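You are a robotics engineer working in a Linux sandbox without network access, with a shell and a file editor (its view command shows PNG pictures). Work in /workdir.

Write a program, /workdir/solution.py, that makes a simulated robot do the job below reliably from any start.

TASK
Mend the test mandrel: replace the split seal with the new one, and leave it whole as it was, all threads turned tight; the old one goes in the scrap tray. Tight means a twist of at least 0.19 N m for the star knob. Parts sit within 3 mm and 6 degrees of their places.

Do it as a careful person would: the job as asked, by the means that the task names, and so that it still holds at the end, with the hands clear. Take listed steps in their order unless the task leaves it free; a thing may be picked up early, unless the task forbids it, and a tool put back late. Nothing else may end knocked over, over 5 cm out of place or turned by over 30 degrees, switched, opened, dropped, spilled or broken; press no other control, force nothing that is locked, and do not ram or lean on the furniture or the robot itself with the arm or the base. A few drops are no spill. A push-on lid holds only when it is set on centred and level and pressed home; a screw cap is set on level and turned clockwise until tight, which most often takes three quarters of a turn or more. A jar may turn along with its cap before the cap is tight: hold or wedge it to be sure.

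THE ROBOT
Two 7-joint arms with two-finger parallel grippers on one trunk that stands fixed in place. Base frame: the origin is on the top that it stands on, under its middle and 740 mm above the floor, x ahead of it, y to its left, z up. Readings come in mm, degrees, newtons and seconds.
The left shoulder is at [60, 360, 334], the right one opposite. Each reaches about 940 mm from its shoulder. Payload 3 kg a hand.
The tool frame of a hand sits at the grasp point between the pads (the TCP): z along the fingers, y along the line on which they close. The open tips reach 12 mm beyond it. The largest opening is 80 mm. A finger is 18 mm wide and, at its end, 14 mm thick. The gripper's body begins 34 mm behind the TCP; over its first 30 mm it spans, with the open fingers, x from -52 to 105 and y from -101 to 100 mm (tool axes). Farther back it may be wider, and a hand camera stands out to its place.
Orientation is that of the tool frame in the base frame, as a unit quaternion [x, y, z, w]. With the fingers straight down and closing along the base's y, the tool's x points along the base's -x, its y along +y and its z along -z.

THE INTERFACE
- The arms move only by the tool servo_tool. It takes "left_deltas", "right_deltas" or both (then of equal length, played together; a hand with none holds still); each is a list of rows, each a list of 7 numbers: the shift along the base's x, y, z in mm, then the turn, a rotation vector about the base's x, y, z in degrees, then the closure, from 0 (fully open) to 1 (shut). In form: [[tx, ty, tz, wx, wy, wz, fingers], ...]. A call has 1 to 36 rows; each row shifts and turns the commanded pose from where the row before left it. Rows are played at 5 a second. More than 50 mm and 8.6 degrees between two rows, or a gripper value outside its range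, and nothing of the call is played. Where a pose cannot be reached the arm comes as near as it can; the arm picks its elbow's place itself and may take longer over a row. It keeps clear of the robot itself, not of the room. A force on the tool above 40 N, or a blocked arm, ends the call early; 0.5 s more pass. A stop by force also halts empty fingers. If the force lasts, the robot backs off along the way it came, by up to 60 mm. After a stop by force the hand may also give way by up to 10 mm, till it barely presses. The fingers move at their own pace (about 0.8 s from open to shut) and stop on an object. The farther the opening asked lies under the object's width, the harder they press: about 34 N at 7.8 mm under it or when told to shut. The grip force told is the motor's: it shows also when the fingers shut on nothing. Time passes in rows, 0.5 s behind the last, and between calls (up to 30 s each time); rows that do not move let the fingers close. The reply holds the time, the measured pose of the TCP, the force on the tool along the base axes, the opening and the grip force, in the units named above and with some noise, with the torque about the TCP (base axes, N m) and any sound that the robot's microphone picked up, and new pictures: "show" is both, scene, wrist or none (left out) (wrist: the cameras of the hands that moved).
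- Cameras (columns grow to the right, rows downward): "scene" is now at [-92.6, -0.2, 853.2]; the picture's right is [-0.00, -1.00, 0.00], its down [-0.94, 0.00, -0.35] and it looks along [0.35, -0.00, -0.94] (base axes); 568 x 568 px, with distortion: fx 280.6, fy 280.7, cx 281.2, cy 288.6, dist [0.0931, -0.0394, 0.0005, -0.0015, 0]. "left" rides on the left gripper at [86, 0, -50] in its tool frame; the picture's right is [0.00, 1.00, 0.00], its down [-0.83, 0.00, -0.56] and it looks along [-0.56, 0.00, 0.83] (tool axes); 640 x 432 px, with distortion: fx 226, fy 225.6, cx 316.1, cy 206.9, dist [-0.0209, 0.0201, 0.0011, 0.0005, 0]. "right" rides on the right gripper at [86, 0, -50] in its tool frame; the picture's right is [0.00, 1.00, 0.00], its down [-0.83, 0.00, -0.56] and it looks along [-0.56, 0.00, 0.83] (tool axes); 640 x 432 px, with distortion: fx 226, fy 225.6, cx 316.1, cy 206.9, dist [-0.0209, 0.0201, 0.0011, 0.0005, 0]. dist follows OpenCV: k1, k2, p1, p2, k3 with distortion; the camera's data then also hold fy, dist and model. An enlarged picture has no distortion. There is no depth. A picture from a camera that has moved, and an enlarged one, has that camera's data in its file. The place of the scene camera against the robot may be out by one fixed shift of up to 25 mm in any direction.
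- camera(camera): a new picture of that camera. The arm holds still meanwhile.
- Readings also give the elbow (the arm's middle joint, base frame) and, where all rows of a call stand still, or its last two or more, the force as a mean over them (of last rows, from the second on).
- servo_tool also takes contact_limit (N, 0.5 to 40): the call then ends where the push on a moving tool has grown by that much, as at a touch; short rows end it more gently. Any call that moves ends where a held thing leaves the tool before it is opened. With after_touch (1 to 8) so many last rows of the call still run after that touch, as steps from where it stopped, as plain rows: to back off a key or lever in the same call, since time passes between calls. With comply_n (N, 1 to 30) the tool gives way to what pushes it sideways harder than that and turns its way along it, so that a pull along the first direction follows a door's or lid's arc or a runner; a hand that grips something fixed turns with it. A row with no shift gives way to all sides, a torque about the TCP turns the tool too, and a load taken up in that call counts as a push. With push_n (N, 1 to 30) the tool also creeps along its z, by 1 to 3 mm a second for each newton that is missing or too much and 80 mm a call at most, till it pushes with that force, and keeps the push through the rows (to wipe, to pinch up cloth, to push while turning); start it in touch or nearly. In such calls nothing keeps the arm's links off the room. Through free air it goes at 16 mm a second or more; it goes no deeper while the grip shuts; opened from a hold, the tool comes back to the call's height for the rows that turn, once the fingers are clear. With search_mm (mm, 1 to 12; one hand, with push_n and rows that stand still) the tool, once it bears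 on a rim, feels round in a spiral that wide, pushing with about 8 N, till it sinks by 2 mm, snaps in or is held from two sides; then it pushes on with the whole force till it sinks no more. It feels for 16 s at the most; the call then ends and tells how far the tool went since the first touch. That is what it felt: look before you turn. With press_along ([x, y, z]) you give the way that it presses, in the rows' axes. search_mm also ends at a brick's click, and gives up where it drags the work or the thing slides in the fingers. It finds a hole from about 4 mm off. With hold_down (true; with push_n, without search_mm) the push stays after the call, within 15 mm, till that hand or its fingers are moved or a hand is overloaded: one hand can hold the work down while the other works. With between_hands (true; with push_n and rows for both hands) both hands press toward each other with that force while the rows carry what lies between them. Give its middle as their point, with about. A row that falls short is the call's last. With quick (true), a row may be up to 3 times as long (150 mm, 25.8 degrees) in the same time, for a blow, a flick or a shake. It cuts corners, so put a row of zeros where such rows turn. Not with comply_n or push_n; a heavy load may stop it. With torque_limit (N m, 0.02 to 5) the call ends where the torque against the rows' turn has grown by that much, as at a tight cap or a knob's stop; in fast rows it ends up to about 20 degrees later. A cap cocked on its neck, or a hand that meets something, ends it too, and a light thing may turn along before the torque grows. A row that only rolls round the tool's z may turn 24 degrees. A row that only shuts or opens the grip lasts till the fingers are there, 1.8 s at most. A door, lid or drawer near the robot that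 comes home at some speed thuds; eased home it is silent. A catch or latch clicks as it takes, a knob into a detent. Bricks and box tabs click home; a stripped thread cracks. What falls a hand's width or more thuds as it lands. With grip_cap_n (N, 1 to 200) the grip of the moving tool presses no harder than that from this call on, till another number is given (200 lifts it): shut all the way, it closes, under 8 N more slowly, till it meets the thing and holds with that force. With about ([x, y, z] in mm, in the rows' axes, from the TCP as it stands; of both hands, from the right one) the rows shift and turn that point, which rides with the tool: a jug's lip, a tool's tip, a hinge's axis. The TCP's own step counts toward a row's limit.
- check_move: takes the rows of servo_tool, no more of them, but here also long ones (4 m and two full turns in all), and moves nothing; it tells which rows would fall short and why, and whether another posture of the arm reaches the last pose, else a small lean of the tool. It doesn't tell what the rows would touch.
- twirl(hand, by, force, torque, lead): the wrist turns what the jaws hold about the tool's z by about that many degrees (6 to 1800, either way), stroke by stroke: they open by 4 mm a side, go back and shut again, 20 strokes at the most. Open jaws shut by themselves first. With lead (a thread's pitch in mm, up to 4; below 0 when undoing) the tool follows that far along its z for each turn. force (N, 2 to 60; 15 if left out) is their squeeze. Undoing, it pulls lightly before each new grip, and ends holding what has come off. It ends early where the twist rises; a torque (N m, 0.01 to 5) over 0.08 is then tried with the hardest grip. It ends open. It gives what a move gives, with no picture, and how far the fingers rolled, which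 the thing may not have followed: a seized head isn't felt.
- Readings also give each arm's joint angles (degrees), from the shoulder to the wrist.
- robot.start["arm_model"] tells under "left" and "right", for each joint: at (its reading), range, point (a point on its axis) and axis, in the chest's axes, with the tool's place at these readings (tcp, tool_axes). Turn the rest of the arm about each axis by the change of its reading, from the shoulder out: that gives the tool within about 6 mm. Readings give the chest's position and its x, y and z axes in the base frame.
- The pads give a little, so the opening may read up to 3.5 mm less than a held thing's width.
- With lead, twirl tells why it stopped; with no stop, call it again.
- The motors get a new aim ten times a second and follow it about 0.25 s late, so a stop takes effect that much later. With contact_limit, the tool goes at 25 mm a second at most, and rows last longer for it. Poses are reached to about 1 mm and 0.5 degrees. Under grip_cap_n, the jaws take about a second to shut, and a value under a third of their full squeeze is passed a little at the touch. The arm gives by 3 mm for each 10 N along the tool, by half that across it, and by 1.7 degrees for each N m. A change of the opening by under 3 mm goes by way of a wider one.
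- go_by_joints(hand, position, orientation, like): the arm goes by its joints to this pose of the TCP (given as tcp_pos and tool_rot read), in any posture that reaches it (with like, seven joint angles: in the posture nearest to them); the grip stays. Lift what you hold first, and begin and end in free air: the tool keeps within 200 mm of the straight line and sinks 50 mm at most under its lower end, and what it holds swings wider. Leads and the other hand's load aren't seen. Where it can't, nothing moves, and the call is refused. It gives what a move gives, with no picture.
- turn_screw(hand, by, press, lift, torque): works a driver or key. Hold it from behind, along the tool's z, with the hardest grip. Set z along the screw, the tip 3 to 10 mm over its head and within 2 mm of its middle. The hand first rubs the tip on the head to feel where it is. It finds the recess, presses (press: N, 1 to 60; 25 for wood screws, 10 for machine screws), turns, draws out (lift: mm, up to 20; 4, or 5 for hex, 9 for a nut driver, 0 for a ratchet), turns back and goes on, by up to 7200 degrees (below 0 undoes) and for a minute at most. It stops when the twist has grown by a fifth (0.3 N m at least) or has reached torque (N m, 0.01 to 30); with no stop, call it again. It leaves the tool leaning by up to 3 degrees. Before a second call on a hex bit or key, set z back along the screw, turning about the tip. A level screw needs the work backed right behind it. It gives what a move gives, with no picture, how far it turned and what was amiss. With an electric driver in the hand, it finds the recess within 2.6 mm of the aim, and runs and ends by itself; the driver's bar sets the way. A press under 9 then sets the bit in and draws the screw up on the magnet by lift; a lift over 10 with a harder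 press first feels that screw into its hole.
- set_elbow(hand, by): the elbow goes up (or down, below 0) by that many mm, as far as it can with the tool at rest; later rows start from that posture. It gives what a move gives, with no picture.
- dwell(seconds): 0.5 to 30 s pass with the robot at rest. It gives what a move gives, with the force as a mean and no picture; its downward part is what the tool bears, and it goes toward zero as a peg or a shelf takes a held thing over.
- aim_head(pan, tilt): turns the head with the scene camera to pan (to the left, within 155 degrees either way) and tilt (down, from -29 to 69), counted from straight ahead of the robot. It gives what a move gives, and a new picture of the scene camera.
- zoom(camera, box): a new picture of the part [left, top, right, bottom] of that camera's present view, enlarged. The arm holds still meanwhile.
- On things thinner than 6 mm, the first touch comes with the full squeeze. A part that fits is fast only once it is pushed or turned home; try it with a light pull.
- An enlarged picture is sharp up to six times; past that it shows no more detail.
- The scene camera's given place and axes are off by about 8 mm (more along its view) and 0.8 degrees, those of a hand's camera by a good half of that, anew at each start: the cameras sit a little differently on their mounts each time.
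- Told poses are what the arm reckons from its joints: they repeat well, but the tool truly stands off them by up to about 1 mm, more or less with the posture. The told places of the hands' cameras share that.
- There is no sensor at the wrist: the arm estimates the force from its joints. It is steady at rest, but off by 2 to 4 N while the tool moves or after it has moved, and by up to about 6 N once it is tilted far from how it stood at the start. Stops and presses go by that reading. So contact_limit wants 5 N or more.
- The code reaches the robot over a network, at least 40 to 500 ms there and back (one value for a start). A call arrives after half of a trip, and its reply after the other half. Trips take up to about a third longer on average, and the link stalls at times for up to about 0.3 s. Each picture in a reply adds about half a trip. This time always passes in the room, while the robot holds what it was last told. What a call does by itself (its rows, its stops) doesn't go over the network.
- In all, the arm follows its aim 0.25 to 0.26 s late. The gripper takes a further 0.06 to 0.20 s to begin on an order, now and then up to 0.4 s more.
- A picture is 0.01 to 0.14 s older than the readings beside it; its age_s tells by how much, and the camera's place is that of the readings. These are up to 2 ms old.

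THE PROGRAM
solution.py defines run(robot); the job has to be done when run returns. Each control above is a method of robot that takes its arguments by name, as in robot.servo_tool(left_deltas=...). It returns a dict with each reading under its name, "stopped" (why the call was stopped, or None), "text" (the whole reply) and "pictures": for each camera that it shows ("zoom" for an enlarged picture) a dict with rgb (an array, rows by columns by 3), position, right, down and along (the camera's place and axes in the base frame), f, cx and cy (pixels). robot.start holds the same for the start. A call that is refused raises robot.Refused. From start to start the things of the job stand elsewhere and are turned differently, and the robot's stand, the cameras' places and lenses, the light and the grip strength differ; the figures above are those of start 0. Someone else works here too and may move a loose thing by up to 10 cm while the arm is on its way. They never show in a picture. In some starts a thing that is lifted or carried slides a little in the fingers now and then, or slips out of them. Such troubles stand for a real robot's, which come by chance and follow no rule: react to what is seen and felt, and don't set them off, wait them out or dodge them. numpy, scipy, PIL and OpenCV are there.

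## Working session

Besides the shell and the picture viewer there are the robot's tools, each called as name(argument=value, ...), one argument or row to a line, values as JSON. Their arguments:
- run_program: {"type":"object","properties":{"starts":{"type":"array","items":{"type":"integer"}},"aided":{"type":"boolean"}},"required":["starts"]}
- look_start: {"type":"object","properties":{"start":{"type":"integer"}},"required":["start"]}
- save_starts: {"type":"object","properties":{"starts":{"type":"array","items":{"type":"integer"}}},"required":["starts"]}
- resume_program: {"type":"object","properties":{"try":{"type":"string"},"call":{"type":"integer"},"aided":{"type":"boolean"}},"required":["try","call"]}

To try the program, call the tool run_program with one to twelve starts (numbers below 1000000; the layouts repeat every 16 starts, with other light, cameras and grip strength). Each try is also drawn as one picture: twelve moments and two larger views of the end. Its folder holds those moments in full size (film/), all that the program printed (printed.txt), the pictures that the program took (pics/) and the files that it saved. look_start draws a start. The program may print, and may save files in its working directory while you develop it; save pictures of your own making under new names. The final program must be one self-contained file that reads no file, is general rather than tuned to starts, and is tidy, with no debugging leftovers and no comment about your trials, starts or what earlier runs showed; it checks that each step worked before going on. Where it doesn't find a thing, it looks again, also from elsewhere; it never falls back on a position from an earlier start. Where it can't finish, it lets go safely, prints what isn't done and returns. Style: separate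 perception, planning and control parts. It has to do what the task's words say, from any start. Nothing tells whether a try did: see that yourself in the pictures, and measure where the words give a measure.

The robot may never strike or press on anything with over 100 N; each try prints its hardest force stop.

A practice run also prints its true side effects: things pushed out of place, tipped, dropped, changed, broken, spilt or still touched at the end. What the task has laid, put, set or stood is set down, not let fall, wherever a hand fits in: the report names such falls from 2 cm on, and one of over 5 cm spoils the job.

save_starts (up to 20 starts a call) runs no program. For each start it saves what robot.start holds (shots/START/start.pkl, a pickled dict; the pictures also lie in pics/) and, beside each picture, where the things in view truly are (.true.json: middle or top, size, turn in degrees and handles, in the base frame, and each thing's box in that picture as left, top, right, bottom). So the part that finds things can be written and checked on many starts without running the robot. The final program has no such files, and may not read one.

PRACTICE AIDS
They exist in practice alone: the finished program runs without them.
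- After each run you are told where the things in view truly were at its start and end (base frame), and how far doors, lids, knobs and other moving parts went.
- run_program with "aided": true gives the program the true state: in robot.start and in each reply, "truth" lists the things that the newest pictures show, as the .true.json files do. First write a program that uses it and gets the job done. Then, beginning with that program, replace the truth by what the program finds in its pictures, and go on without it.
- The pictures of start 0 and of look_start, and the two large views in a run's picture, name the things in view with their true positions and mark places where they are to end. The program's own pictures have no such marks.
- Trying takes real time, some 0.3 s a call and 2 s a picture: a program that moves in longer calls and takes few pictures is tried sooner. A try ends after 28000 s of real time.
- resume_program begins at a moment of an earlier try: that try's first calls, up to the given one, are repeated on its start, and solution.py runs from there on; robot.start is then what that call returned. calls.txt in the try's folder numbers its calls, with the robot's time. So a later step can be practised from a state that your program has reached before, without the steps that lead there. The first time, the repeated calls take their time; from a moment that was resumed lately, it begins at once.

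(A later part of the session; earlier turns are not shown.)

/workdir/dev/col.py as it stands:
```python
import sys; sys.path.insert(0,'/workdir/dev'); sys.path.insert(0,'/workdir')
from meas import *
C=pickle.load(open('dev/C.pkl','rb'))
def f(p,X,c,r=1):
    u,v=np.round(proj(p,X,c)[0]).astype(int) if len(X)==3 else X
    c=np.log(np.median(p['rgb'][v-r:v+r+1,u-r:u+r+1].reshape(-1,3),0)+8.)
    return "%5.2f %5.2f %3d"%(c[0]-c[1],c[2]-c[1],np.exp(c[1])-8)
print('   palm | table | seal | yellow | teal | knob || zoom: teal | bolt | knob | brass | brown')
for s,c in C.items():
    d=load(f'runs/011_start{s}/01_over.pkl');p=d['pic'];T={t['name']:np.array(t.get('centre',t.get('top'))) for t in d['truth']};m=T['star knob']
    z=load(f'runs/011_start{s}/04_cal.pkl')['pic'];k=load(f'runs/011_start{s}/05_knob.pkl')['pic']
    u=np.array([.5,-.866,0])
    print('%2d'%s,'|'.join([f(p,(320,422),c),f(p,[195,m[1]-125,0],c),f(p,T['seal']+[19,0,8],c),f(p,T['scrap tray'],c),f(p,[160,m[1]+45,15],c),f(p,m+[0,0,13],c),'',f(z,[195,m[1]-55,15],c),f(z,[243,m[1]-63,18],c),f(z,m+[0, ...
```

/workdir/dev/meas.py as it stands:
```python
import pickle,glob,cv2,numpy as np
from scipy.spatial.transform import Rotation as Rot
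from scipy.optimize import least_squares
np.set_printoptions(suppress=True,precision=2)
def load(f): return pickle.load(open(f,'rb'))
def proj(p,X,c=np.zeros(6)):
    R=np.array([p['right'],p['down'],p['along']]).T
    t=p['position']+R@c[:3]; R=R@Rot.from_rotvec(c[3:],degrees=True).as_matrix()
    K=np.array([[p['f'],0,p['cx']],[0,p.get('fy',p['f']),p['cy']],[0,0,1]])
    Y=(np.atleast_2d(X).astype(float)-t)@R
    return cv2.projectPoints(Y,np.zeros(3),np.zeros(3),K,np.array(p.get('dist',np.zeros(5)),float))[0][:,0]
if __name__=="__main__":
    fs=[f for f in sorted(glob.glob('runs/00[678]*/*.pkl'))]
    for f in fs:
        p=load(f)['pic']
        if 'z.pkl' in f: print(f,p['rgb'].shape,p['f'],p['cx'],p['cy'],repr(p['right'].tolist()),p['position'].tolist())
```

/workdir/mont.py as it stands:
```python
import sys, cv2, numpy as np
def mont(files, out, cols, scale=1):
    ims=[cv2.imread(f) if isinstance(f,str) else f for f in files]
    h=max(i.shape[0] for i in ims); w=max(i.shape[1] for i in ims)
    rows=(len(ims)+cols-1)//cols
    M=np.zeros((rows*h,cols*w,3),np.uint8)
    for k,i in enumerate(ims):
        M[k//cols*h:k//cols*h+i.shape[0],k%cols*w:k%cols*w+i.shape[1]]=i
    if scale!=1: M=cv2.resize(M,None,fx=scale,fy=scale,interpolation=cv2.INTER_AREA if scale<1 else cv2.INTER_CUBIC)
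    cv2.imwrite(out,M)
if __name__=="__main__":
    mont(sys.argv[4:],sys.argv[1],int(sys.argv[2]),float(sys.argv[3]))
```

```bash
cd /workdir; sed -i "s/T\['scrap tray'\]/[195,m[1]-250,4]/" dev/col.py; python3 dev/col.py
```

```text
   palm | table | seal | yellow | teal | knob || zoom: teal | bolt | knob | brass | brown
 0 -0.02 -0.03 232|-0.08  0.01 150| 0.72 -0.41  98| 0.14 -0.95 186|-0.23  0.04 120|-0.02 -0.02  85||-0.30  0.05 127|-0.03 -0.09  71|-0.01 -0.06  66| 0.17 -0.68  80| 0.00 -0.00 255
 1  0.05 -0.08 198|-0.01 -0.01 129| 0.82 -0.44  82| 0.18 -0.78 181|-0.20  0.04 103| 0.02 -0.04  71||-0.24  0.03 114| 0.04 -0.10  66| 0.04 -0.06  61| 0.23 -0.71  73| 0.02 -0.03 221
 3  0.09 -0.10 165| 0.02 -0.03 122| 0.88 -0.57  70| 0.24 -1.01 156|-0.14  0.02  96| 0.08 -0.07  68||-0.21  0.01 105| 0.10 -0.09  49| 0.09 -0.10  54| 0.28 -0.69  80| 0.00 -0.00 253
 4 -0.03 -0.05 138|-0.07  0.01 133| 0.75 -0.44  79| 0.14 -0.97 161|-0.27  0.06  93|-0.03 -0.03  62||-0.31  0.05 105|-0.04 -0.09  49|-0.02 -0.07  48| 0.17 -0.71  63|-0.01 -0.04 158
 5  0.03 -0.07 167|-0.02 -0.03 113| 0.82 -0.52  64| 0.19 -1.07 143|-0.15  0.02  95| 0.03 -0.04  68||-0.24  0.00  95| 0.06 -0.11  57| 0.03 -0.11  49| 0.17 -0.68  71| 0.02 -0.05 191
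 6 -0.02 -0.01 166|-0.08  0.04 146| 0.72 -0.35  86| 0.13 -0.87 167|-0.25  0.07 107|-0.04  0.00  74||-0.31  0.07 109|-0.01 -0.08  66|-0.02 -0.03  56| 0.12 -0.64  68|-0.02 -0.02 158
 7  0.08 -0.08 189| 0.02 -0.01 139| 0.85 -0.48  92| 0.21 -0.92 181|-0.14  0.04 114| 0.06 -0.04  79||-0.20  0.04 136| 0.06 -0.11  87| 0.07 -0.09  75| 0.27 -0.72  80| 0.00 -0.02 253
 8  0.02 -0.10 176|-0.06 -0.01 123| 0.76 -0.46  80| 0.15 -0.82 153|-0.20  0.03 103| 0.00 -0.03  61||-0.28  0.02 107|-0.01 -0.11  60| 0.02 -0.06  57| 0.10 -0.64  80|-0.05  0.00 183
10  0.05 -0.10 141|-0.03  0.00 123| 0.84 -0.52  66| 0.19 -1.11 146|-0.16  0.04 105| 0.03 -0.01  69||-0.25  0.04  95| 0.03 -0.11  56| 0.05 -0.06  48| 0.21 -0.69  74| 0.01 -0.02 240
11  0.04 -0.09 116|-0.04  0.03 105| 0.80 -0.45  66| 0.18 -0.78 130|-0.20  0.05  87| 0.02  0.00  57||-0.24  0.05 107|-0.21  0.04  82| 0.03 -0.05  57| 0.22 -0.65  66| 0.63 -0.38 107
12  0.04 -0.05 187|-0.01 -0.01 133| 0.83 -0.47  74| 0.19 -0.72 150|-0.13  0.02 105| 0.04 -0.03  69||-0.23  0.01  90|-0.13 -0.01  64| 0.08 -0.07  49| 0.24 -0.68  66| 0.03 -0.02 127
13  0.03  0.00  22|-0.05  0.02 119| 0.85 -0.53  66| 0.17 -0.98 148|-0.17  0.06 100| 0.00  0.00  71||-0.25  0.06  87| 0.02 -0.07  38| 0.00 -0.08  44| 0.20 -0.65  63| 0.00  0.00 218
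```

```bash
cd /workdir; mkdir -p src; cat > src/0head.py <<'E'
"""Replace the split seal of the port test mandrel.

The star knob and the pressure ring are taken off and laid aside, the split seal is laid in the
scrap tray, and the new seal, the ring and the knob go back on; the knob is then turned tight.

The file has four parts: perception (pictures to places), planning (places to hand poses and
routes), control (moves of the robot), and the job that ties them together.
Units are mm, degrees and newtons, in the base frame unless said otherwise.
"""
from dataclasses import dataclass, field
from itertools import product

import cv2
import numpy as np
from scipy.optimize import least_squares
from scipy.spatial.transform import Rotation

# ======================================================================================
# The things of the job and the robot's build
# ======================================================================================


@dataclass(frozen=True)
class Part:
    name: str
    radius: float
    height: float
    grip_height: float  # of the TCP over the part's middle when it is held
    redness: tuple      # range of log(R / G)
    blueness: tuple     # range of log(B / G)
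    seat: float         # height of its middle on the whole mandrel


KNOB = Part("star knob", 23.0, 26.0, 8.0, (-0.13, 0.20), (-0.25, 0.10), 109.0)
RING = Part("pressure ring", 23.0, 14.0, 7.5, (0.03, 0.45), (-3.0, -0.33), 88.0)
OLD_SEAL = Part("split seal", 27.0, 16.0, 6.5, (0.22, 0.60), (-0.58, -0.10), 73.0)
NEW_SEAL = Part("new seal", 27.0, 16.0, 6.5, (0.58, 3.0), (-1.4, -0.15), 73.0)

KNOB_LOBES = 6
KNOB_EDGE = ((23.0, 11.0), (20.6, 12.0), (19.4, 12.5))  # (radius, height) from lobe to hollow
KNOB_UNDERSIDE, KNOB_HUB_RADIUS = -1.0, 11.0            # heights count from the knob's middle
THREAD_PITCH = 1.5
STUD_TOP = 109.0
PLATE = np.array([120.0, 150.0, 15.0])
BOLTS = np.array([[x, y, 17.5] for x in (-48.0, 48.0) for y in (-63.0, 63.0)])
BOLT_RADIUS = 5.0
TRAY = np.array([130.0, 150.0, 22.0])
TRAY_WALL, TRAY_FLOOR, TRAY_CORNER = 3.0, 4.0, 12.0
LEAFLET = np.array([193.0, 420.0, 265.0])
LEAFLET_LEAN = 0.40  # how far its face falls back for each mm of height

SIDE = {"left": 1.0, "right": -1.0}
SHOULDER = {hand: np.array([60.0, 360.0 * side, 334.0]) for hand, side in SIDE.items()}
FINGERS_DOWN = Rotation.from_quat([0.0, 1.0, 0.0, 0.0])
FULL_OPENING = 80.0
UP = np.array([0.0, 0.0, 1.0])
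# The fixed body of the robot: boxes as (low corner, high corner), rods as (end, end, radius).
BODY_BOXES = [((-95, 265, 0), (90, 455, 100)), ((-95, -455, 0), (90, -265, 100)),
              ((-100, -27, 90), (85, 27, 122))]
BODY_RODS = [((60, 360, 0), (60, 360, 70), 75), ((60, -360, 0), (60, -360, 70), 75),
             ((60, 360, 0), (60, 360, 334), 62), ((60, -360, 0), (60, -360, 334), 62),
             ((0, 0, 0), (0, 0, 50), 55), ((10, 0, 120), (-130, 0, 800), 22)]


class Trouble(Exception):
    """A step did not work; it may be tried again."""


@dataclass
class Frame:
    """A position and an orientation."""
    at: np.ndarray
    turn: Rotation

    def out(self, points):
        return np.asarray(points, float) @ self.turn.as_matrix().T + self.at

    def into(self, points):
        return (np.asarray(points, float) - self.at) @ self.turn.as_matrix()

    def __mul__(self, inner):
        return Frame(self.out(inner.at), self.turn * inner.turn)

    def seen_from(self, other):
        return Frame(other.into(self.at), other.turn.inv() * self.turn)

    @property
    def axis(self):
        return self.turn.apply(UP)

    @property
    def tilt(self):
        return float(np.degrees(np.arccos(np.clip(self.axis[2], -1, 1))))

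    @property
    def heading(self):
        return bearing(self.turn.apply([1.0, 0.0, 0.0]))


def spin(vector):
    return Rotation.from_rotvec(np.array(vector, float), degrees=True)


def flat_frame(x, y, z=0.0, heading=0.0):
    return Frame(np.array([x, y, z], float), spin(UP * heading))


def bearing(vector):
    return float(np.degrees(np.arctan2(vector[1], vector[0])))


def wrap(angle, period=360.0):
    return (angle + period / 2) % period - period / 2


def norm(vectors):
    return np.linalg.norm(vectors, axis=-1)


def unit(vectors):
    return vectors / np.maximum(norm(vectors), 1e-9)[..., None]


def corners(low, high):
    return np.array(list(product(*zip(low, high))), float)


def finger_boxes(opening):
    """The two tips, then the two stems, in the tool frame."""
    half = opening / 2
    return [((-9, half, -12), (9, half + 14, 12)), ((-9, -half - 14, -12), (9, -half, 12)),
            ((-11, half + 4, -40), (11, half + 28, -12)),
            ((-11, -half - 28, -40), (11, -half - 4, -12))]


def circle(radius, z, count=48):
    angle = np.linspace(0, 2 * np.pi, count, endpoint=False)
    return np.column_stack([radius * np.cos(angle), radius * np.sin(angle), np.zeros(count) + z])


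def rims(part):
    """The edge loops of a part in its own frame, each with the way (up or down) its flat side faces."""
    half = part.height / 2
    if part is not KNOB:
        bevel = 0.3
        return [(circle(part.radius - bevel, way * (half - bevel), 96), way) for way in (1, -1)]
    count = 16 * KNOB_LOBES
    phase = abs(wrap(np.arange(count), 16)) / 4
    radius, top = (np.interp(phase, range(3), column) for column in zip(*KNOB_EDGE))
    return [(circle(radius, top, count), 1), (circle(radius, KNOB_UNDERSIDE, count), -1),
            (circle(KNOB_HUB_RADIUS, -half), -1)]


def rim_points(part):
    return np.vstack([loop for loop, _ in rims(part)])


@dataclass
class Bench:
    """What is known about the things on the table."""
    mandrel: Frame = None
    scrap_tray: Frame = None
    seal_tray: Frame = None
    leaflet: Frame = None                      # at the middle of its front foot edge
    parts: dict = field(default_factory=dict)  # Part -> Frame, for those that are not held

    def trays(self):
        return [tray for tray in (self.scrap_tray, self.seal_tray) if tray is not None]

    def floor(self, point):
        """The height of what lies under a point."""
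        if covers(self.mandrel, PLATE, point):
            return PLATE[2]
        return TRAY_FLOOR if any(covers(tray, TRAY, point) for tray in self.trays()) else 0.0

    def on_post(self, frame):
        return norm(frame.at[:2] - self.mandrel.at[:2]) < 9 and frame.at[2] > 60


def covers(frame, size, point, inset=0.0):
    return bool(np.all(abs(frame.into(point)[:2]) < size[:2] / 2 - inset))


E
cat > src/1perception.py <<'E'
# ======================================================================================
# Perception
# ======================================================================================


class View:
    """One picture, free of distortion, with the pose of its camera."""

    def __init__(self, picture, mount):
        self.focal = np.array([picture["f"], picture.get("fy", picture["f"])], float)
        self.centre = np.array([picture["cx"], picture["cy"]], float)
        rgb = np.ascontiguousarray(picture["rgb"], np.uint8)
        self.clear = np.ones(rgb.shape[:2], np.uint8)
        if picture.get("dist") is not None:
            lens = np.array([[self.focal[0], 0, self.centre[0]],
                             [0, self.focal[1], self.centre[1]], [0, 0, 1]])
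            rgb, self.clear = (cv2.undistort(layer, lens, np.array(picture["dist"], float))
                               for layer in (rgb, self.clear))
        self.rgb = cv2.GaussianBlur(rgb.astype(np.float32), (0, 0), 0.7)
        red, self.light, blue = cv2.split(np.log(self.rgb + 8))
        self.redness, self.blueness = red - self.light, blue - self.light
        axes = np.array([picture["right"], picture["down"], picture["along"]], float).T
        self.told = Frame(np.array(picture["position"], float), Rotation.from_matrix(axes))
        self.remount(mount)

    def remount(self, mount):
        """Correct the told camera pose by a shift and a turn in the camera's own axes."""
        self.camera = self.told * Frame(np.array(mount[:3]), spin(mount[3:]))

    def project(self, points):
        local = self.camera.into(points)
        return local[..., :2] / np.maximum(local[..., 2:], 5.0) * self.focal + self.centre

    def on_level(self, pixels, z):
        flat = (np.asarray(pixels, float) - self.centre) / self.focal
        rays = self.camera.turn.apply(np.concatenate([flat, np.ones_like(flat[..., :1])], -1))
        return self.camera.at + rays * (z - self.camera.at[2]) / np.minimum(rays[..., 2:], -1e-3)

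    def scale(self, point):
        """Pixels for each mm at a point."""
        return self.focal[0] / max(self.camera.into(point)[2], 20.0)

    def hide(self, points):
        """Leave out whatever lies behind the convex body with these corners."""
        if np.any(self.camera.into(points)[:, 2] > 5):
            hull = cv2.convexHull(np.round(self.project(points)).astype(np.int32))
            cv2.fillConvexPoly(self.clear, hull, 0)

    def hide_hand(self, tool, opening):
        for low, high in finger_boxes(opening):
            self.hide(tool.out(corners(np.array(low) - 1.0, np.array(high) + 1.0)))
        self.hide(tool.out(corners((-30, -104, -70), (30, 104, -33))))

    def hide_robot(self):
        for low, high in BODY_BOXES:
            self.hide(corners(low, high))
        for start, end, radius in BODY_RODS:
            ceiling = self.camera.at[2] - 60
            share = np.clip((ceiling - start[2]) / (end[2] - start[2]), 0, 1)
            top = np.array(start) + share * (np.array(end) - start)
            self.hide(np.vstack([circle(radius, 0) + start, circle(radius, 0) + top]))

    def shows(self, pixels):
        return sample(self.clear, pixels, cv2.INTER_NEAREST) > 0

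    def likeness(self, part):
        """From 0 to 1 for each pixel: how well its colour suits a part."""
        def within(layer, limits):
            return np.clip(np.minimum(layer - limits[0], limits[1] - layer) / 0.08 + 0.5, 0, 1)
        suits = within(self.redness, part.redness) * within(self.blueness, part.blueness)
        if part is KNOB:
            usual = np.percentile(self.light[::4, ::4], 70)
            suits = suits * np.clip((usual - 0.33 - self.light) / 0.2, 0, 1)
        return suits.astype(np.float32)


def sample(layer, pixels, how=cv2.INTER_LINEAR):
    """The values of a picture at pixels (an array of any shape, by 2); 0 outside of it."""
    flat = np.clip(pixels.reshape(-1, 2), -9, 9999).astype(np.float32)
    table = np.zeros((-(-len(flat) // 1024) * 1024, 2), np.float32)
    table[:len(flat)] = flat
    values = cv2.remap(layer, table.reshape(-1, 1024, 2), None, how)
    return values.reshape(len(table), -1)[:len(flat)].reshape(pixels.shape[:-1] + layer.shape[2:])


# ---- Plate, trays and leaflet: the pose at which an outline has the best contrast ----

def rectangle_probes(size):
    """Pairs of points just inside and just outside of the top edge of a block."""
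    def probes(gap):
        along = np.linspace(-0.8, 0.8, 7)
        edge = np.array([p for t in along for p in ((1, t), (-1, t), (t, 1), (t, -1))])
        outward = np.column_stack([np.trunc(edge), np.zeros(len(edge))])
        points = np.column_stack([edge * size[:2] / 2, np.full(len(edge), size[2])])
        return points - gap * outward, points + gap * outward
    return probes


def tray_rim_probes(gap):
    """Points on the bright top of a tray's wall, paired with points to either side of it."""
    beside = rectangle_probes(TRAY - [TRAY_WALL, TRAY_WALL, 0])
    return np.vstack(beside(0.0)), np.vstack(beside(gap + 2.0))


def leaflet_probes(gap):
    half = LEAFLET[1] / 2
    edge = [(y, 0, 0, -1) for y in np.linspace(-half + 12, half - 12, 16)]
    edge += [(side * half, z, side, 0) for side in (-1, 1) for z in np.linspace(15, 200, 8)]
    y, z, out_y, out_z = np.array(edge).T
    inside = np.column_stack([(z - gap * out_z) * LEAFLET_LEAN, y - gap * out_y, z - gap * out_z])
    return inside, np.column_stack([z * LEAFLET_LEAN + gap * out_z, y + gap * out_y, z])


def outline_contrast(views, layers, pairs, xs, ys, headings):
    """The best of a grid of poses, as (contrast, x, y, heading)."""
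    places = np.array([(x, y, 0.0) for x in xs for y in ys])
    best = (-np.inf, 0.0, 0.0, 0.0)
    for heading in headings:
        total, count = 0.0, 0.2 * len(views) * len(pairs[0])
        for view, layer in zip(views, layers):
            inner, outer = (view.project(places[:, None] + spin(UP * heading).apply(p)) for p in pairs)
            shown = view.shows(inner) & view.shows(outer)
            total = total + (np.tanh(sample(layer, inner) - sample(layer, outer)) * shown).sum(1)
            count = count + 0.8 * shown.sum(1)
        score = total / count
        best = max(best, (score.max(), *places[score.argmax(), :2], heading))
    return best


def refine_outline(views, layers, probes, frame, stages):
    """Search ever closer round a pose; a stage is (gap, step in mm, step in degrees)."""
    x, y, heading = *frame.at[:2], frame.heading
    steps = np.arange(-3, 4)
    for gap, step, turn in stages:
        score, x, y, heading = outline_contrast(views, layers, probes(gap), x + step * steps,
                                                y + step * steps, heading + turn * steps)
    return flat_frame(x, y, 0.0, heading), score


def find_block(views, layers, size):
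    probes = rectangle_probes(size)
    _, x, y, heading = outline_contrast(views, layers, probes(11.0), np.arange(0, 480, 14),
                                        np.arange(-480, 560, 14), np.arange(-90, 90, 12))
    frame, score = max((refine_outline(views, layers, probes, flat_frame(x, y, 0, heading + quarter),
                                       [(7.0, 3.5, 3.0), (4.0, 1.2, 1.0)]) for quarter in (0, 90)),
                       key=lambda found: found[1])
    return frame if score > 0.45 else None


def find_plate(views):
    return find_block(views, [-np.minimum(view.redness, 0.05) / 0.08 for view in views], PLATE)


def yellowness(view):
    return np.clip(-view.blueness - view.redness, 0.1, 0.5) / 0.2


def find_tray(views, yellow):
    light = [view.light / 0.15 for view in views]
    layers = [yellowness(view) if yellow else bright - 4 * yellowness(view)
              for view, bright in zip(views, light)]
    frame = find_block(views, layers, TRAY)
    if frame is None:
        return None
    return refine_outline(views, [layer / 3 for layer in light], tray_rim_probes, frame,
                          [(2.0, 1.6, 1.2), (1.5, 0.5, 0.4)])[0]


def find_leaflet(views):
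    light = [view.light / 0.15 for view in views]
    paper = [cv2.morphologyEx(layer, cv2.MORPH_CLOSE, np.ones((5, 5))) for layer in light]
    _, x, y, heading = outline_contrast(views, paper, leaflet_probes(9.0), np.arange(180, 500, 7),
                                        np.arange(-360, 480, 16), np.arange(-39, 40, 3))
    frame, score = refine_outline(views, light, leaflet_probes, flat_frame(x, y, 0, heading),
                                  [(6.0, 3.5, 0.8), (4.0, 1.2, 0.3)])
    return frame if score > 0.45 else None


def leaflet_corners(leaflet):
    half, top = LEAFLET[1] / 2 + 2, LEAFLET[2] + 4
    return leaflet.out([(x, y, z) for y in (-half, half)
                        for x, z in ((0, 0), (top * LEAFLET_LEAN, top), (LEAFLET[0], 0))])


def find_furniture(views):
    """Leaflet, mandrel, scrap tray and seal tray in pictures from above; None where not found."""
    leaflet = find_leaflet(views)
    if leaflet is not None:
        for view in views:
            view.hide(leaflet_corners(leaflet))
    return leaflet, find_plate(views), find_tray(views, yellow=True), find_tray(views, yellow=False)


# ---- Parts: a model's outline is fitted to the edges in the picture ----

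@dataclass
class Edges:
    """Points of a part's outline (in its own frame) and the picture's edges next to them."""
    view: View
    points: np.ndarray
    normals: np.ndarray
    pixels: np.ndarray
    weights: np.ndarray
    scale: float

    def misses(self, frame):
        offsets = self.view.project(frame.out(self.points)) - self.pixels
        return (offsets * self.normals).sum(1) / self.scale

    def residuals(self, frame, spread):
        misses = self.misses(frame) / max(spread, 0.4 / self.scale)
        return self.weights * np.sign(misses) * np.sqrt(np.log1p(misses ** 2))

    def hits(self, frame):
        return (abs(self.misses(frame)) < max(0.6, 0.9 / self.scale)) & (self.weights > 0.3)


def outline(view, part, frame):
    """The points of a part that lie on its outline in a view, and the outline's normals there."""
    eye = frame.into(view.camera.at)
    points, tangents, outward = [], [], []
    for loop, way in rims(part):
        tangent = np.roll(loop, -1, 0) - loop
        middle = loop + tangent / 2
        wall = unit(np.cross(tangent, UP))
        sight = eye - middle
        keep = (way * sight[:, 2] > 0) != ((wall * sight).sum(1) > 0)
        if part is KNOB and loop[0, 2] < KNOB_UNDERSIDE:
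            for level in (KNOB_UNDERSIDE, KNOB_EDGE[0][1]):
                crossing = middle + sight * ((level - middle[:, 2]) / sight[:, 2])[:, None]
                keep &= norm(crossing[:, :2]) > part.radius
        points.append(middle[keep])
        tangents.append(unit(tangent[keep]))
        outward.append((wall + way * UP)[keep])
    points = np.vstack(points)
    pixels = view.project(frame.out(points))
    along, away = (view.project(frame.out(points + 0.2 * np.vstack(step))) - pixels
                   for step in (tangents, outward))
    normals = unit(along[:, ::-1] * [1, -1])
    normals *= np.sign((normals * away).sum(1))[:, None]
    shown = view.shows(pixels)
    return points[shown], normals[shown]


def match_edges(view, likeness, part, frame, reach):
    """Look up to `reach` mm across the expected outline for where the part's colour ends."""
    points, normals = outline(view, part, frame)
    scale = view.scale(frame.at)
    pixels = view.project(frame.out(points))
    if len(points) < 8:
        return Edges(view, points, normals, pixels, np.zeros(len(points)), scale)
    span = max(2.5, reach * scale)
    offsets = np.arange(-span, span + 0.25, 0.5)
    line = pixels[:, None] + offsets[:, None] * normals[:, None]
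    across = normals[:, None]
    aside = across[..., ::-1] * [1, -1]
    step = norm(sum(sample(view.rgb, line + k * aside + across) - sample(view.rgb, line + k * aside - across)
                    for k in (-1.2, 0, 1.2)) / 3)
    depth = np.clip(1.2 * scale, 2.0, 5.0)
    inside, outside = sample(likeness, line - depth * across), sample(likeness, line + depth * across)
    merit = step * (0.03 + inside) * (1 - 0.75 * outside) * view.shows(line + depth * across)
    merit *= view.shows(line - across) * (1 - 0.4 * (offsets / span) ** 2)
    peak = (step >= np.roll(step, 1, 1)) & (step >= np.roll(step, -1, 1))
    peak[:, [0, -1]] = False
    merit *= peak
    rows, best = np.arange(len(points)), np.clip(merit.argmax(1), 1, len(offsets) - 2)
    before, top, after = (step[rows, best + k] for k in (-1, 0, 1))
    shift = offsets[best] + 0.25 * np.clip((after - before) / np.maximum(2 * top - before - after, 1e-3), -1, 1)
    return Edges(view, points, normals, pixels + shift[:, None] * normals,
                 np.clip(merit[rows, best] / 10, 0, 1), scale)


def fit_part(views, part, guess, prior, reaches=(6.0, 3.0, 1.5, 1.0)):
    """The pose of a part near a guess, and the share of its outline that the pictures confirm."""
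    colours = [view.likeness(part) for view in views]
    frame = guess
    for reach in reaches:
        edges = [match_edges(view, colour, part, frame, reach) for view, colour in zip(views, colours)]

        def moved(change, base=frame):
            return Frame(base.at + change[:3], spin(change[3:]) * base.turn)

        def residuals(change):
            trial = moved(change)
            return np.concatenate([e.residuals(trial, reach / 4) for e in edges] + [prior(trial), change / 10])

        frame = moved(least_squares(residuals, np.zeros(6), max_nfev=12).x)
    hits = np.concatenate([e.hits(frame) for e in edges])
    return frame, hits.sum() / max(len(hits), 40)


def lobe_turns(part):
    return [spin(UP * angle) for angle in ((0, 20, -20) if part is KNOB else (0,))]


def best_fit(fits):
    return max(fits, key=lambda fit: fit[1])


def fit_level(views, part, at, upside_down=False, z_spread=0.3):
    """Fit a part that lies level, with its middle near a point."""
    def prior(frame):
        return np.append(frame.axis[:2] * 600, (frame.at[2] - at[2]) * 3 / z_spread)
    side = spin([180 * upside_down, 0, 0])
    return best_fit(fit_part(views, part, Frame(np.array(at, float), turn * side), prior)
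                    for turn in lobe_turns(part))


def fit_lying(views, part, near, floor):
    """Fit a part that lies on a floor in any attitude; the level ones are tried first."""
    at = np.array([near[0], near[1], floor + part.height / 2])
    level = best_fit(fit_level(views, part, at, over) for over in ((False, True) if part is KNOB else (False,)))
    if level[1] > 0.8:
        return level
    body = rim_points(part)

    def prior(frame):
        return [(frame.out(body)[:, 2].min() - floor) * 3]

    guesses = []
    for tilt, heading in product((25, 55, 88), range(0, 360, 45)):
        turn = spin(UP * heading) * spin([tilt, 0, 0])
        guess = Frame(np.array([at[0], at[1], floor - turn.apply(body)[:, 2].min()]), turn)
        guesses.append(fit_part(views, part, guess, prior, (10.0, 4.0)))
    guesses.sort(key=lambda fit: -fit[1])
    tilted = best_fit(fit_part(views, part, Frame(guess.at, guess.turn * turn), prior)
                      for guess, _ in guesses[:4] for turn in lobe_turns(part))
    return tilted if tilted[1] > level[1] + 0.1 else level


def fit_held(view, part, tool, expected):
    """The pose of a held part in the tool frame, and how well the picture confirms it."""
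    def prior(frame):
        held = frame.seen_from(tool)
        return np.append((held.at - expected.at) * [0.2, 1.0, 0.2], held.axis[1] * 100)
    guess = tool * expected
    frame, support = best_fit(fit_part([view], part, Frame(guess.at, guess.turn * turn), prior,
                                       (8.0, 5.0, 2.5, 1.2, 1.0)) for turn in lobe_turns(part))
    return frame.seen_from(tool), support


def spot_part(view, part):
    """Places where a picture has a patch of about a part's colour and size, likeliest first."""
    mask = ((view.likeness(part) > 0.5) & (view.clear > 0)).astype(np.uint8)
    mask = cv2.morphologyEx(mask, cv2.MORPH_OPEN, np.ones((3, 3)))
    patches = []
    for contour in cv2.findContours(mask, cv2.RETR_EXTERNAL, cv2.CHAIN_APPROX_SIMPLE)[0]:
        hull = view.on_level(cv2.convexHull(contour)[:, 0], 0.7 * part.height)
        (x, y), sides, _ = cv2.minAreaRect(hull[:, :2].astype(np.float32))
        length, width = max(sides) / (2 * part.radius), min(sides) / (2 * part.radius)
        if 0.65 < length < 1.7 and width > 0.25 and -120 < x < 640 and abs(y) < 700:
            patches.append((abs(length - 1.05) + abs(width - 1) / 2, x, y))
    return [np.array([x, y, part.height / 2]) for _, x, y in sorted(patches)]


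# ---- The mandrel's axis and the true seat of a hand camera, found together ----

def find_bolt(view, expected, reach):
    """The pixel of a bolt's head near where it is expected, or None."""
    step = 0.5
    grid = np.arange(-reach - 8, reach + 8 + step / 2, step)
    pixels = view.project(np.stack([*np.meshgrid(grid, grid), np.zeros((len(grid),) * 2)], -1) + expected)
    paint = cv2.GaussianBlur(sample(view.light - 3 * np.minimum(view.redness, 0.1), pixels), (0, 0), 1)
    disc = np.hypot(*np.meshgrid(*[np.arange(-8, 8 + step / 2, step)] * 2))
    score = cv2.matchTemplate(paint, np.clip(disc - BOLT_RADIUS, -0.5, 0.5).astype(np.float32),
                              cv2.TM_CCOEFF_NORMED)
    row, column = np.unravel_index(score.argmax(), score.shape)
    if score.max() < 0.8 or not (0 < row < len(score) - 1 and 0 < column < len(score) - 1):
        return None
    fine = [(a - c) / (2 * (a - 2 * b + c)) for a, b, c in
            (score[row, column - 1:column + 2], score[row - 1:row + 2, column])]
    pixel = view.project(expected + np.append((np.array([column, row]) + fine) * step - reach, 0))
    return pixel if view.shows(pixel[None])[0] else None


def calibrate(views, mandrel, top_part):
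    """Fit the camera's mount and the mandrel's pose to the plate's bolts and the topmost part.

    Returns the mount, the mandrel, the pose of the topmost part and the share of its outline seen.
    """
    def unpack(values):
        for view in views:
            view.remount(values[:6])
        plate = flat_frame(*values[6:8], 0.0, values[8])
        return plate, flat_frame(*(plate.at[:2] + values[9:11]), top_part.seat + values[11], values[12])

    def residuals(values, bolts, edges):
        plate, top = unpack(values)
        misses = np.ravel([(view.project(plate.out(bolt)) - pixel) / view.scale(plate.at) / 0.4
                           for view, bolt, pixel in bolts])
        play = 0.1 if top_part is KNOB else 0.4
        return np.concatenate([np.sign(misses) * np.sqrt(2 * np.log1p(misses ** 2)), values[:3] / 5,
                               values[3:6] / 0.4, values[9:11] / play, [values[11] / 0.4, values[12] / 1e3]]
                              + [0.25 * e.residuals(top, 0.4) for e in edges])

    values = np.concatenate([np.zeros(6), mandrel.at[:2], [mandrel.heading], np.zeros(4)])
    for bolt_reach, edge_reach in ((16, None), (5, None), (3, 2.5), (3, 1.0)):
        plate, top = unpack(values)
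        bolts = [(view, bolt, find_bolt(view, plate.out(bolt), bolt_reach)) for view in views for bolt in BOLTS]
        bolts = [found for found in bolts if found[2] is not None]
        if len(bolts) < 6:
            raise Trouble("the bolts of the mandrel's plate are not seen")
        edges = []
        if edge_reach:
            top, _ = fit_level(views[-1:], top_part, top.at, z_spread=3.0)
            values[12] = top.heading
            edges = [match_edges(view, view.likeness(top_part), top_part, top, edge_reach) for view in views]
        values = least_squares(residuals, values, args=(bolts, edges), max_nfev=40).x
    plate, top = unpack(values)
    return values[:6], plate, top, float(np.concatenate([e.hits(top) for e in edges]).mean())


E
cat > dev/t1.py <<'E'
import sys,pickle,time; sys.path.insert(0,'/workdir')
from mont import mont
exec(open('src/0head.py').read()+open('src/1perception.py').read())
np.set_printoptions(suppress=True,precision=2,linewidth=200)
def load(f): return pickle.load(open(f,'rb'))
def V(f,mount=np.zeros(6),robot=False):
    d=load(f); v=View(d['pic'],mount); v.tool=Frame(d['tcp'],Rotation.from_quat(d['rot'])); v.hide_hand(v.tool,d['width'])
    if robot: v.hide_robot()
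    v.T={t['name']:t for t in d['truth']}; return v
def draw(v,pts=(),col=(0,255,0)):
    im=np.ascontiguousarray(v.rgb[...,::-1]).astype(np.uint8); im[v.clear==0]=im[v.clear==0]*[1,.75,.75]
    for p in pts:
        for q in v.project(p): cv2.circle(im,tuple(np.round(q*8).astype(int)),6,col,-1,cv2.LINE_AA,3)
    return im
S=[0,1,3,4,5,6,7,8,10,11,12,13]
if __name__=="__main__":
  ims=[];out={}
  for s in S:
    D=f'runs/011_start{s}/';t0=time.time()
    vs=[V(D+f'0{k}_over.pkl',robot=True) for k in (0,1)]
    T={**vs[0].T,**vs[1].T}
    lf,pl,sc,wt=find_furniture(vs);t1=time.time()
    cs=[V(D+f'0{k}_cal.pkl') for k in (2,3,4)]+[V(D+'05_knob.pkl')]
    mount,pl2,top,sup=calibrate(cs,pl,KNOB);t2=time.time()
    out[s]=(mount,pl2.at,top.heading)
    vs=[V(D+f'0{k}_over.pkl',mount,robot=True) for k in (0,1)]
    lf,pl,sc,wt=find_furniture(vs)
    def e(f,n,off=0): return None if f is None or n not in T else np.r_[f.out([off,0,0])[:2]-T[n]['centre'][:2],wrap(f.heading-T[n]['yaw']-90,180)].round(1)
    sp=spot_part(vs[1],NEW_SEAL); f,su=fit_lying(vs,NEW_SEAL,sp[0],T['seal']['foot_top_z'][0])
    print(s,mount.round(1),'axis',e(pl2,'star knob'),'%.1f %.1f %.2f'%(top.at[2],top.heading,sup),'leaf',e(lf,'mandrel leaflet',96.5),'scrap',e(sc,'scrap tray'),'white',e(wt,'seal tray'),'seal',len(sp),(f.at-T['seal']['centre']).round(1),'%.2f  %.1f %.1f'%(su,t1-t0,t2-t1))
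    if s in (0,10,11,12): ims.append(draw(vs[s in(10,12)],[lf.out(leaflet_probes(0)[0]),wt.out(tray_rim_probes(0)[0]),sc.out(tray_rim_probes(0)[0])]))
  mont(ims,'pics/m.png',2);pickle.dump(out,open('dev/C.pkl','wb'))
E
python3 dev/t1.py
```

```text
0 [ -1.   -1.1 -12.7  -0.4  -0.1  -0.1] axis [0.  0.7 0. ] 109.6 29.6 0.29 leaf [5.3 0.8 0.1] scrap [ 1.7 -0.5  0. ] white [ 2.5  1.5 -0.4] seal 1 [1.8 1.9 0.1] 0.88  1.6 0.8
1 [-0.4 -2.4 -3.3 -0.4  0.3  0.2] axis [ 0.1  0.8 -0.1] 109.6 -30.2 0.33 leaf [ 3.5 -0.8 -0.2] scrap [-0.1 -1.6 -0.4] white [ 1.3  1.4 -0.8] seal 1 [-0.2  1.8  0.1] 0.87  1.6 0.9
3 [-3.7 -0.9  3.1 -0.1 -0.1  0. ] axis [ 0.   0.7 -0.2] 109.4 28.9 0.31 leaf [ 5.8 -0.5 -0.3] scrap [ 0.6 -2.2 -0.2] white [ 3.2 -0.3 -0.4] seal 1 [ 3.4 -1.   6.5] 0.94  1.6 0.9
4 [-0.4 -3.5 -5.4 -0.4 -0.2 -0.1] axis [-0.5  1.5 -0.3] 109.6 29.4 0.34 leaf [ 3.8 -2.7 -0.6] scrap [-1.8  0.3 -0.6] white None seal 1 [-0.7  3.3  0.1] 0.89  1.6 1.0
5 [ -2.    3.2 -14.1  -0.6  -0.    0. ] axis [-0.6  0.3  0.3] 109.6 -29.9 0.38 leaf [3.1 3.9 0.7] scrap [ 1.6 -1.   0.4] white [0.7 1.1 0. ] seal 1 [2.2 1.2 5.6] 0.97  1.6 0.7
6 [ 1.4 -3.9 -8.8 -0.4  0.3  0.2] axis [0.5 0.1 0.5] 109.6 30.3 0.32 leaf [6.  3.7 0.4] scrap [ 3.4 -0.9  0. ] white None seal 1 [1.7 1.  0.1] 0.81  1.5 0.8
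7 [-3.9 -3.2 -5.2 -0.3  0.3  0.3] axis [ 0.4 -0.2 -0.3] 109.5 29.7 0.28 leaf [ 4.9 -0.5 -0.4] scrap [ 0.5 -3.8  0.2] white [ 2.7 -1.5 -0.6] seal 1 [ 2.4 -0.4  0.1] 0.91  1.6 1.0
8 [-2.1  1.7  0.3 -0.4  0.   0.1] axis [ 0.6 -0.3 -0.3] 109.6 29.6 0.32 leaf [ 5.  -1.7 -0.8] scrap None white None seal 1 [ 2.7 -1.2  2.7] 0.86  1.5 0.8
10 [ 0.  -4.2 -3.3 -0.6  0.3  0.2] axis [-0.5 -0.3  0.2] 109.7 30.2 0.33 leaf [2.5 1.3 0.5] scrap [ 1.6 -1.3  0. ] white [-0.8  2.3  0. ] seal 1 [-0.2  2.8  0. ] 0.97  1.2 0.5
11 [ 4.7 -2.5  8.  -0.3  0.1  0. ] axis [ 0.9 -0.4 -0.5] 109.5 29.5 0.36 leaf [ 3.6 -5.  -0.5] scrap None white None seal 1 [ 2.5 -1.1  0.1] 0.84  1.2 0.5Traceback (most recent call last):
  File "/workdir/dev/t1.py", line 31, in <module>
    if s in (0,10,11,12): ims.append(draw(vs[s in(10,12)],[lf.out(leaflet_probes(0)[0]),wt.out(tray_rim_probes(0)[0]),sc.out(tray_rim_probes(0)[0])]))
                                                                                        ^^^^^^
AttributeError: 'NoneType' object has no attribute 'out'
```

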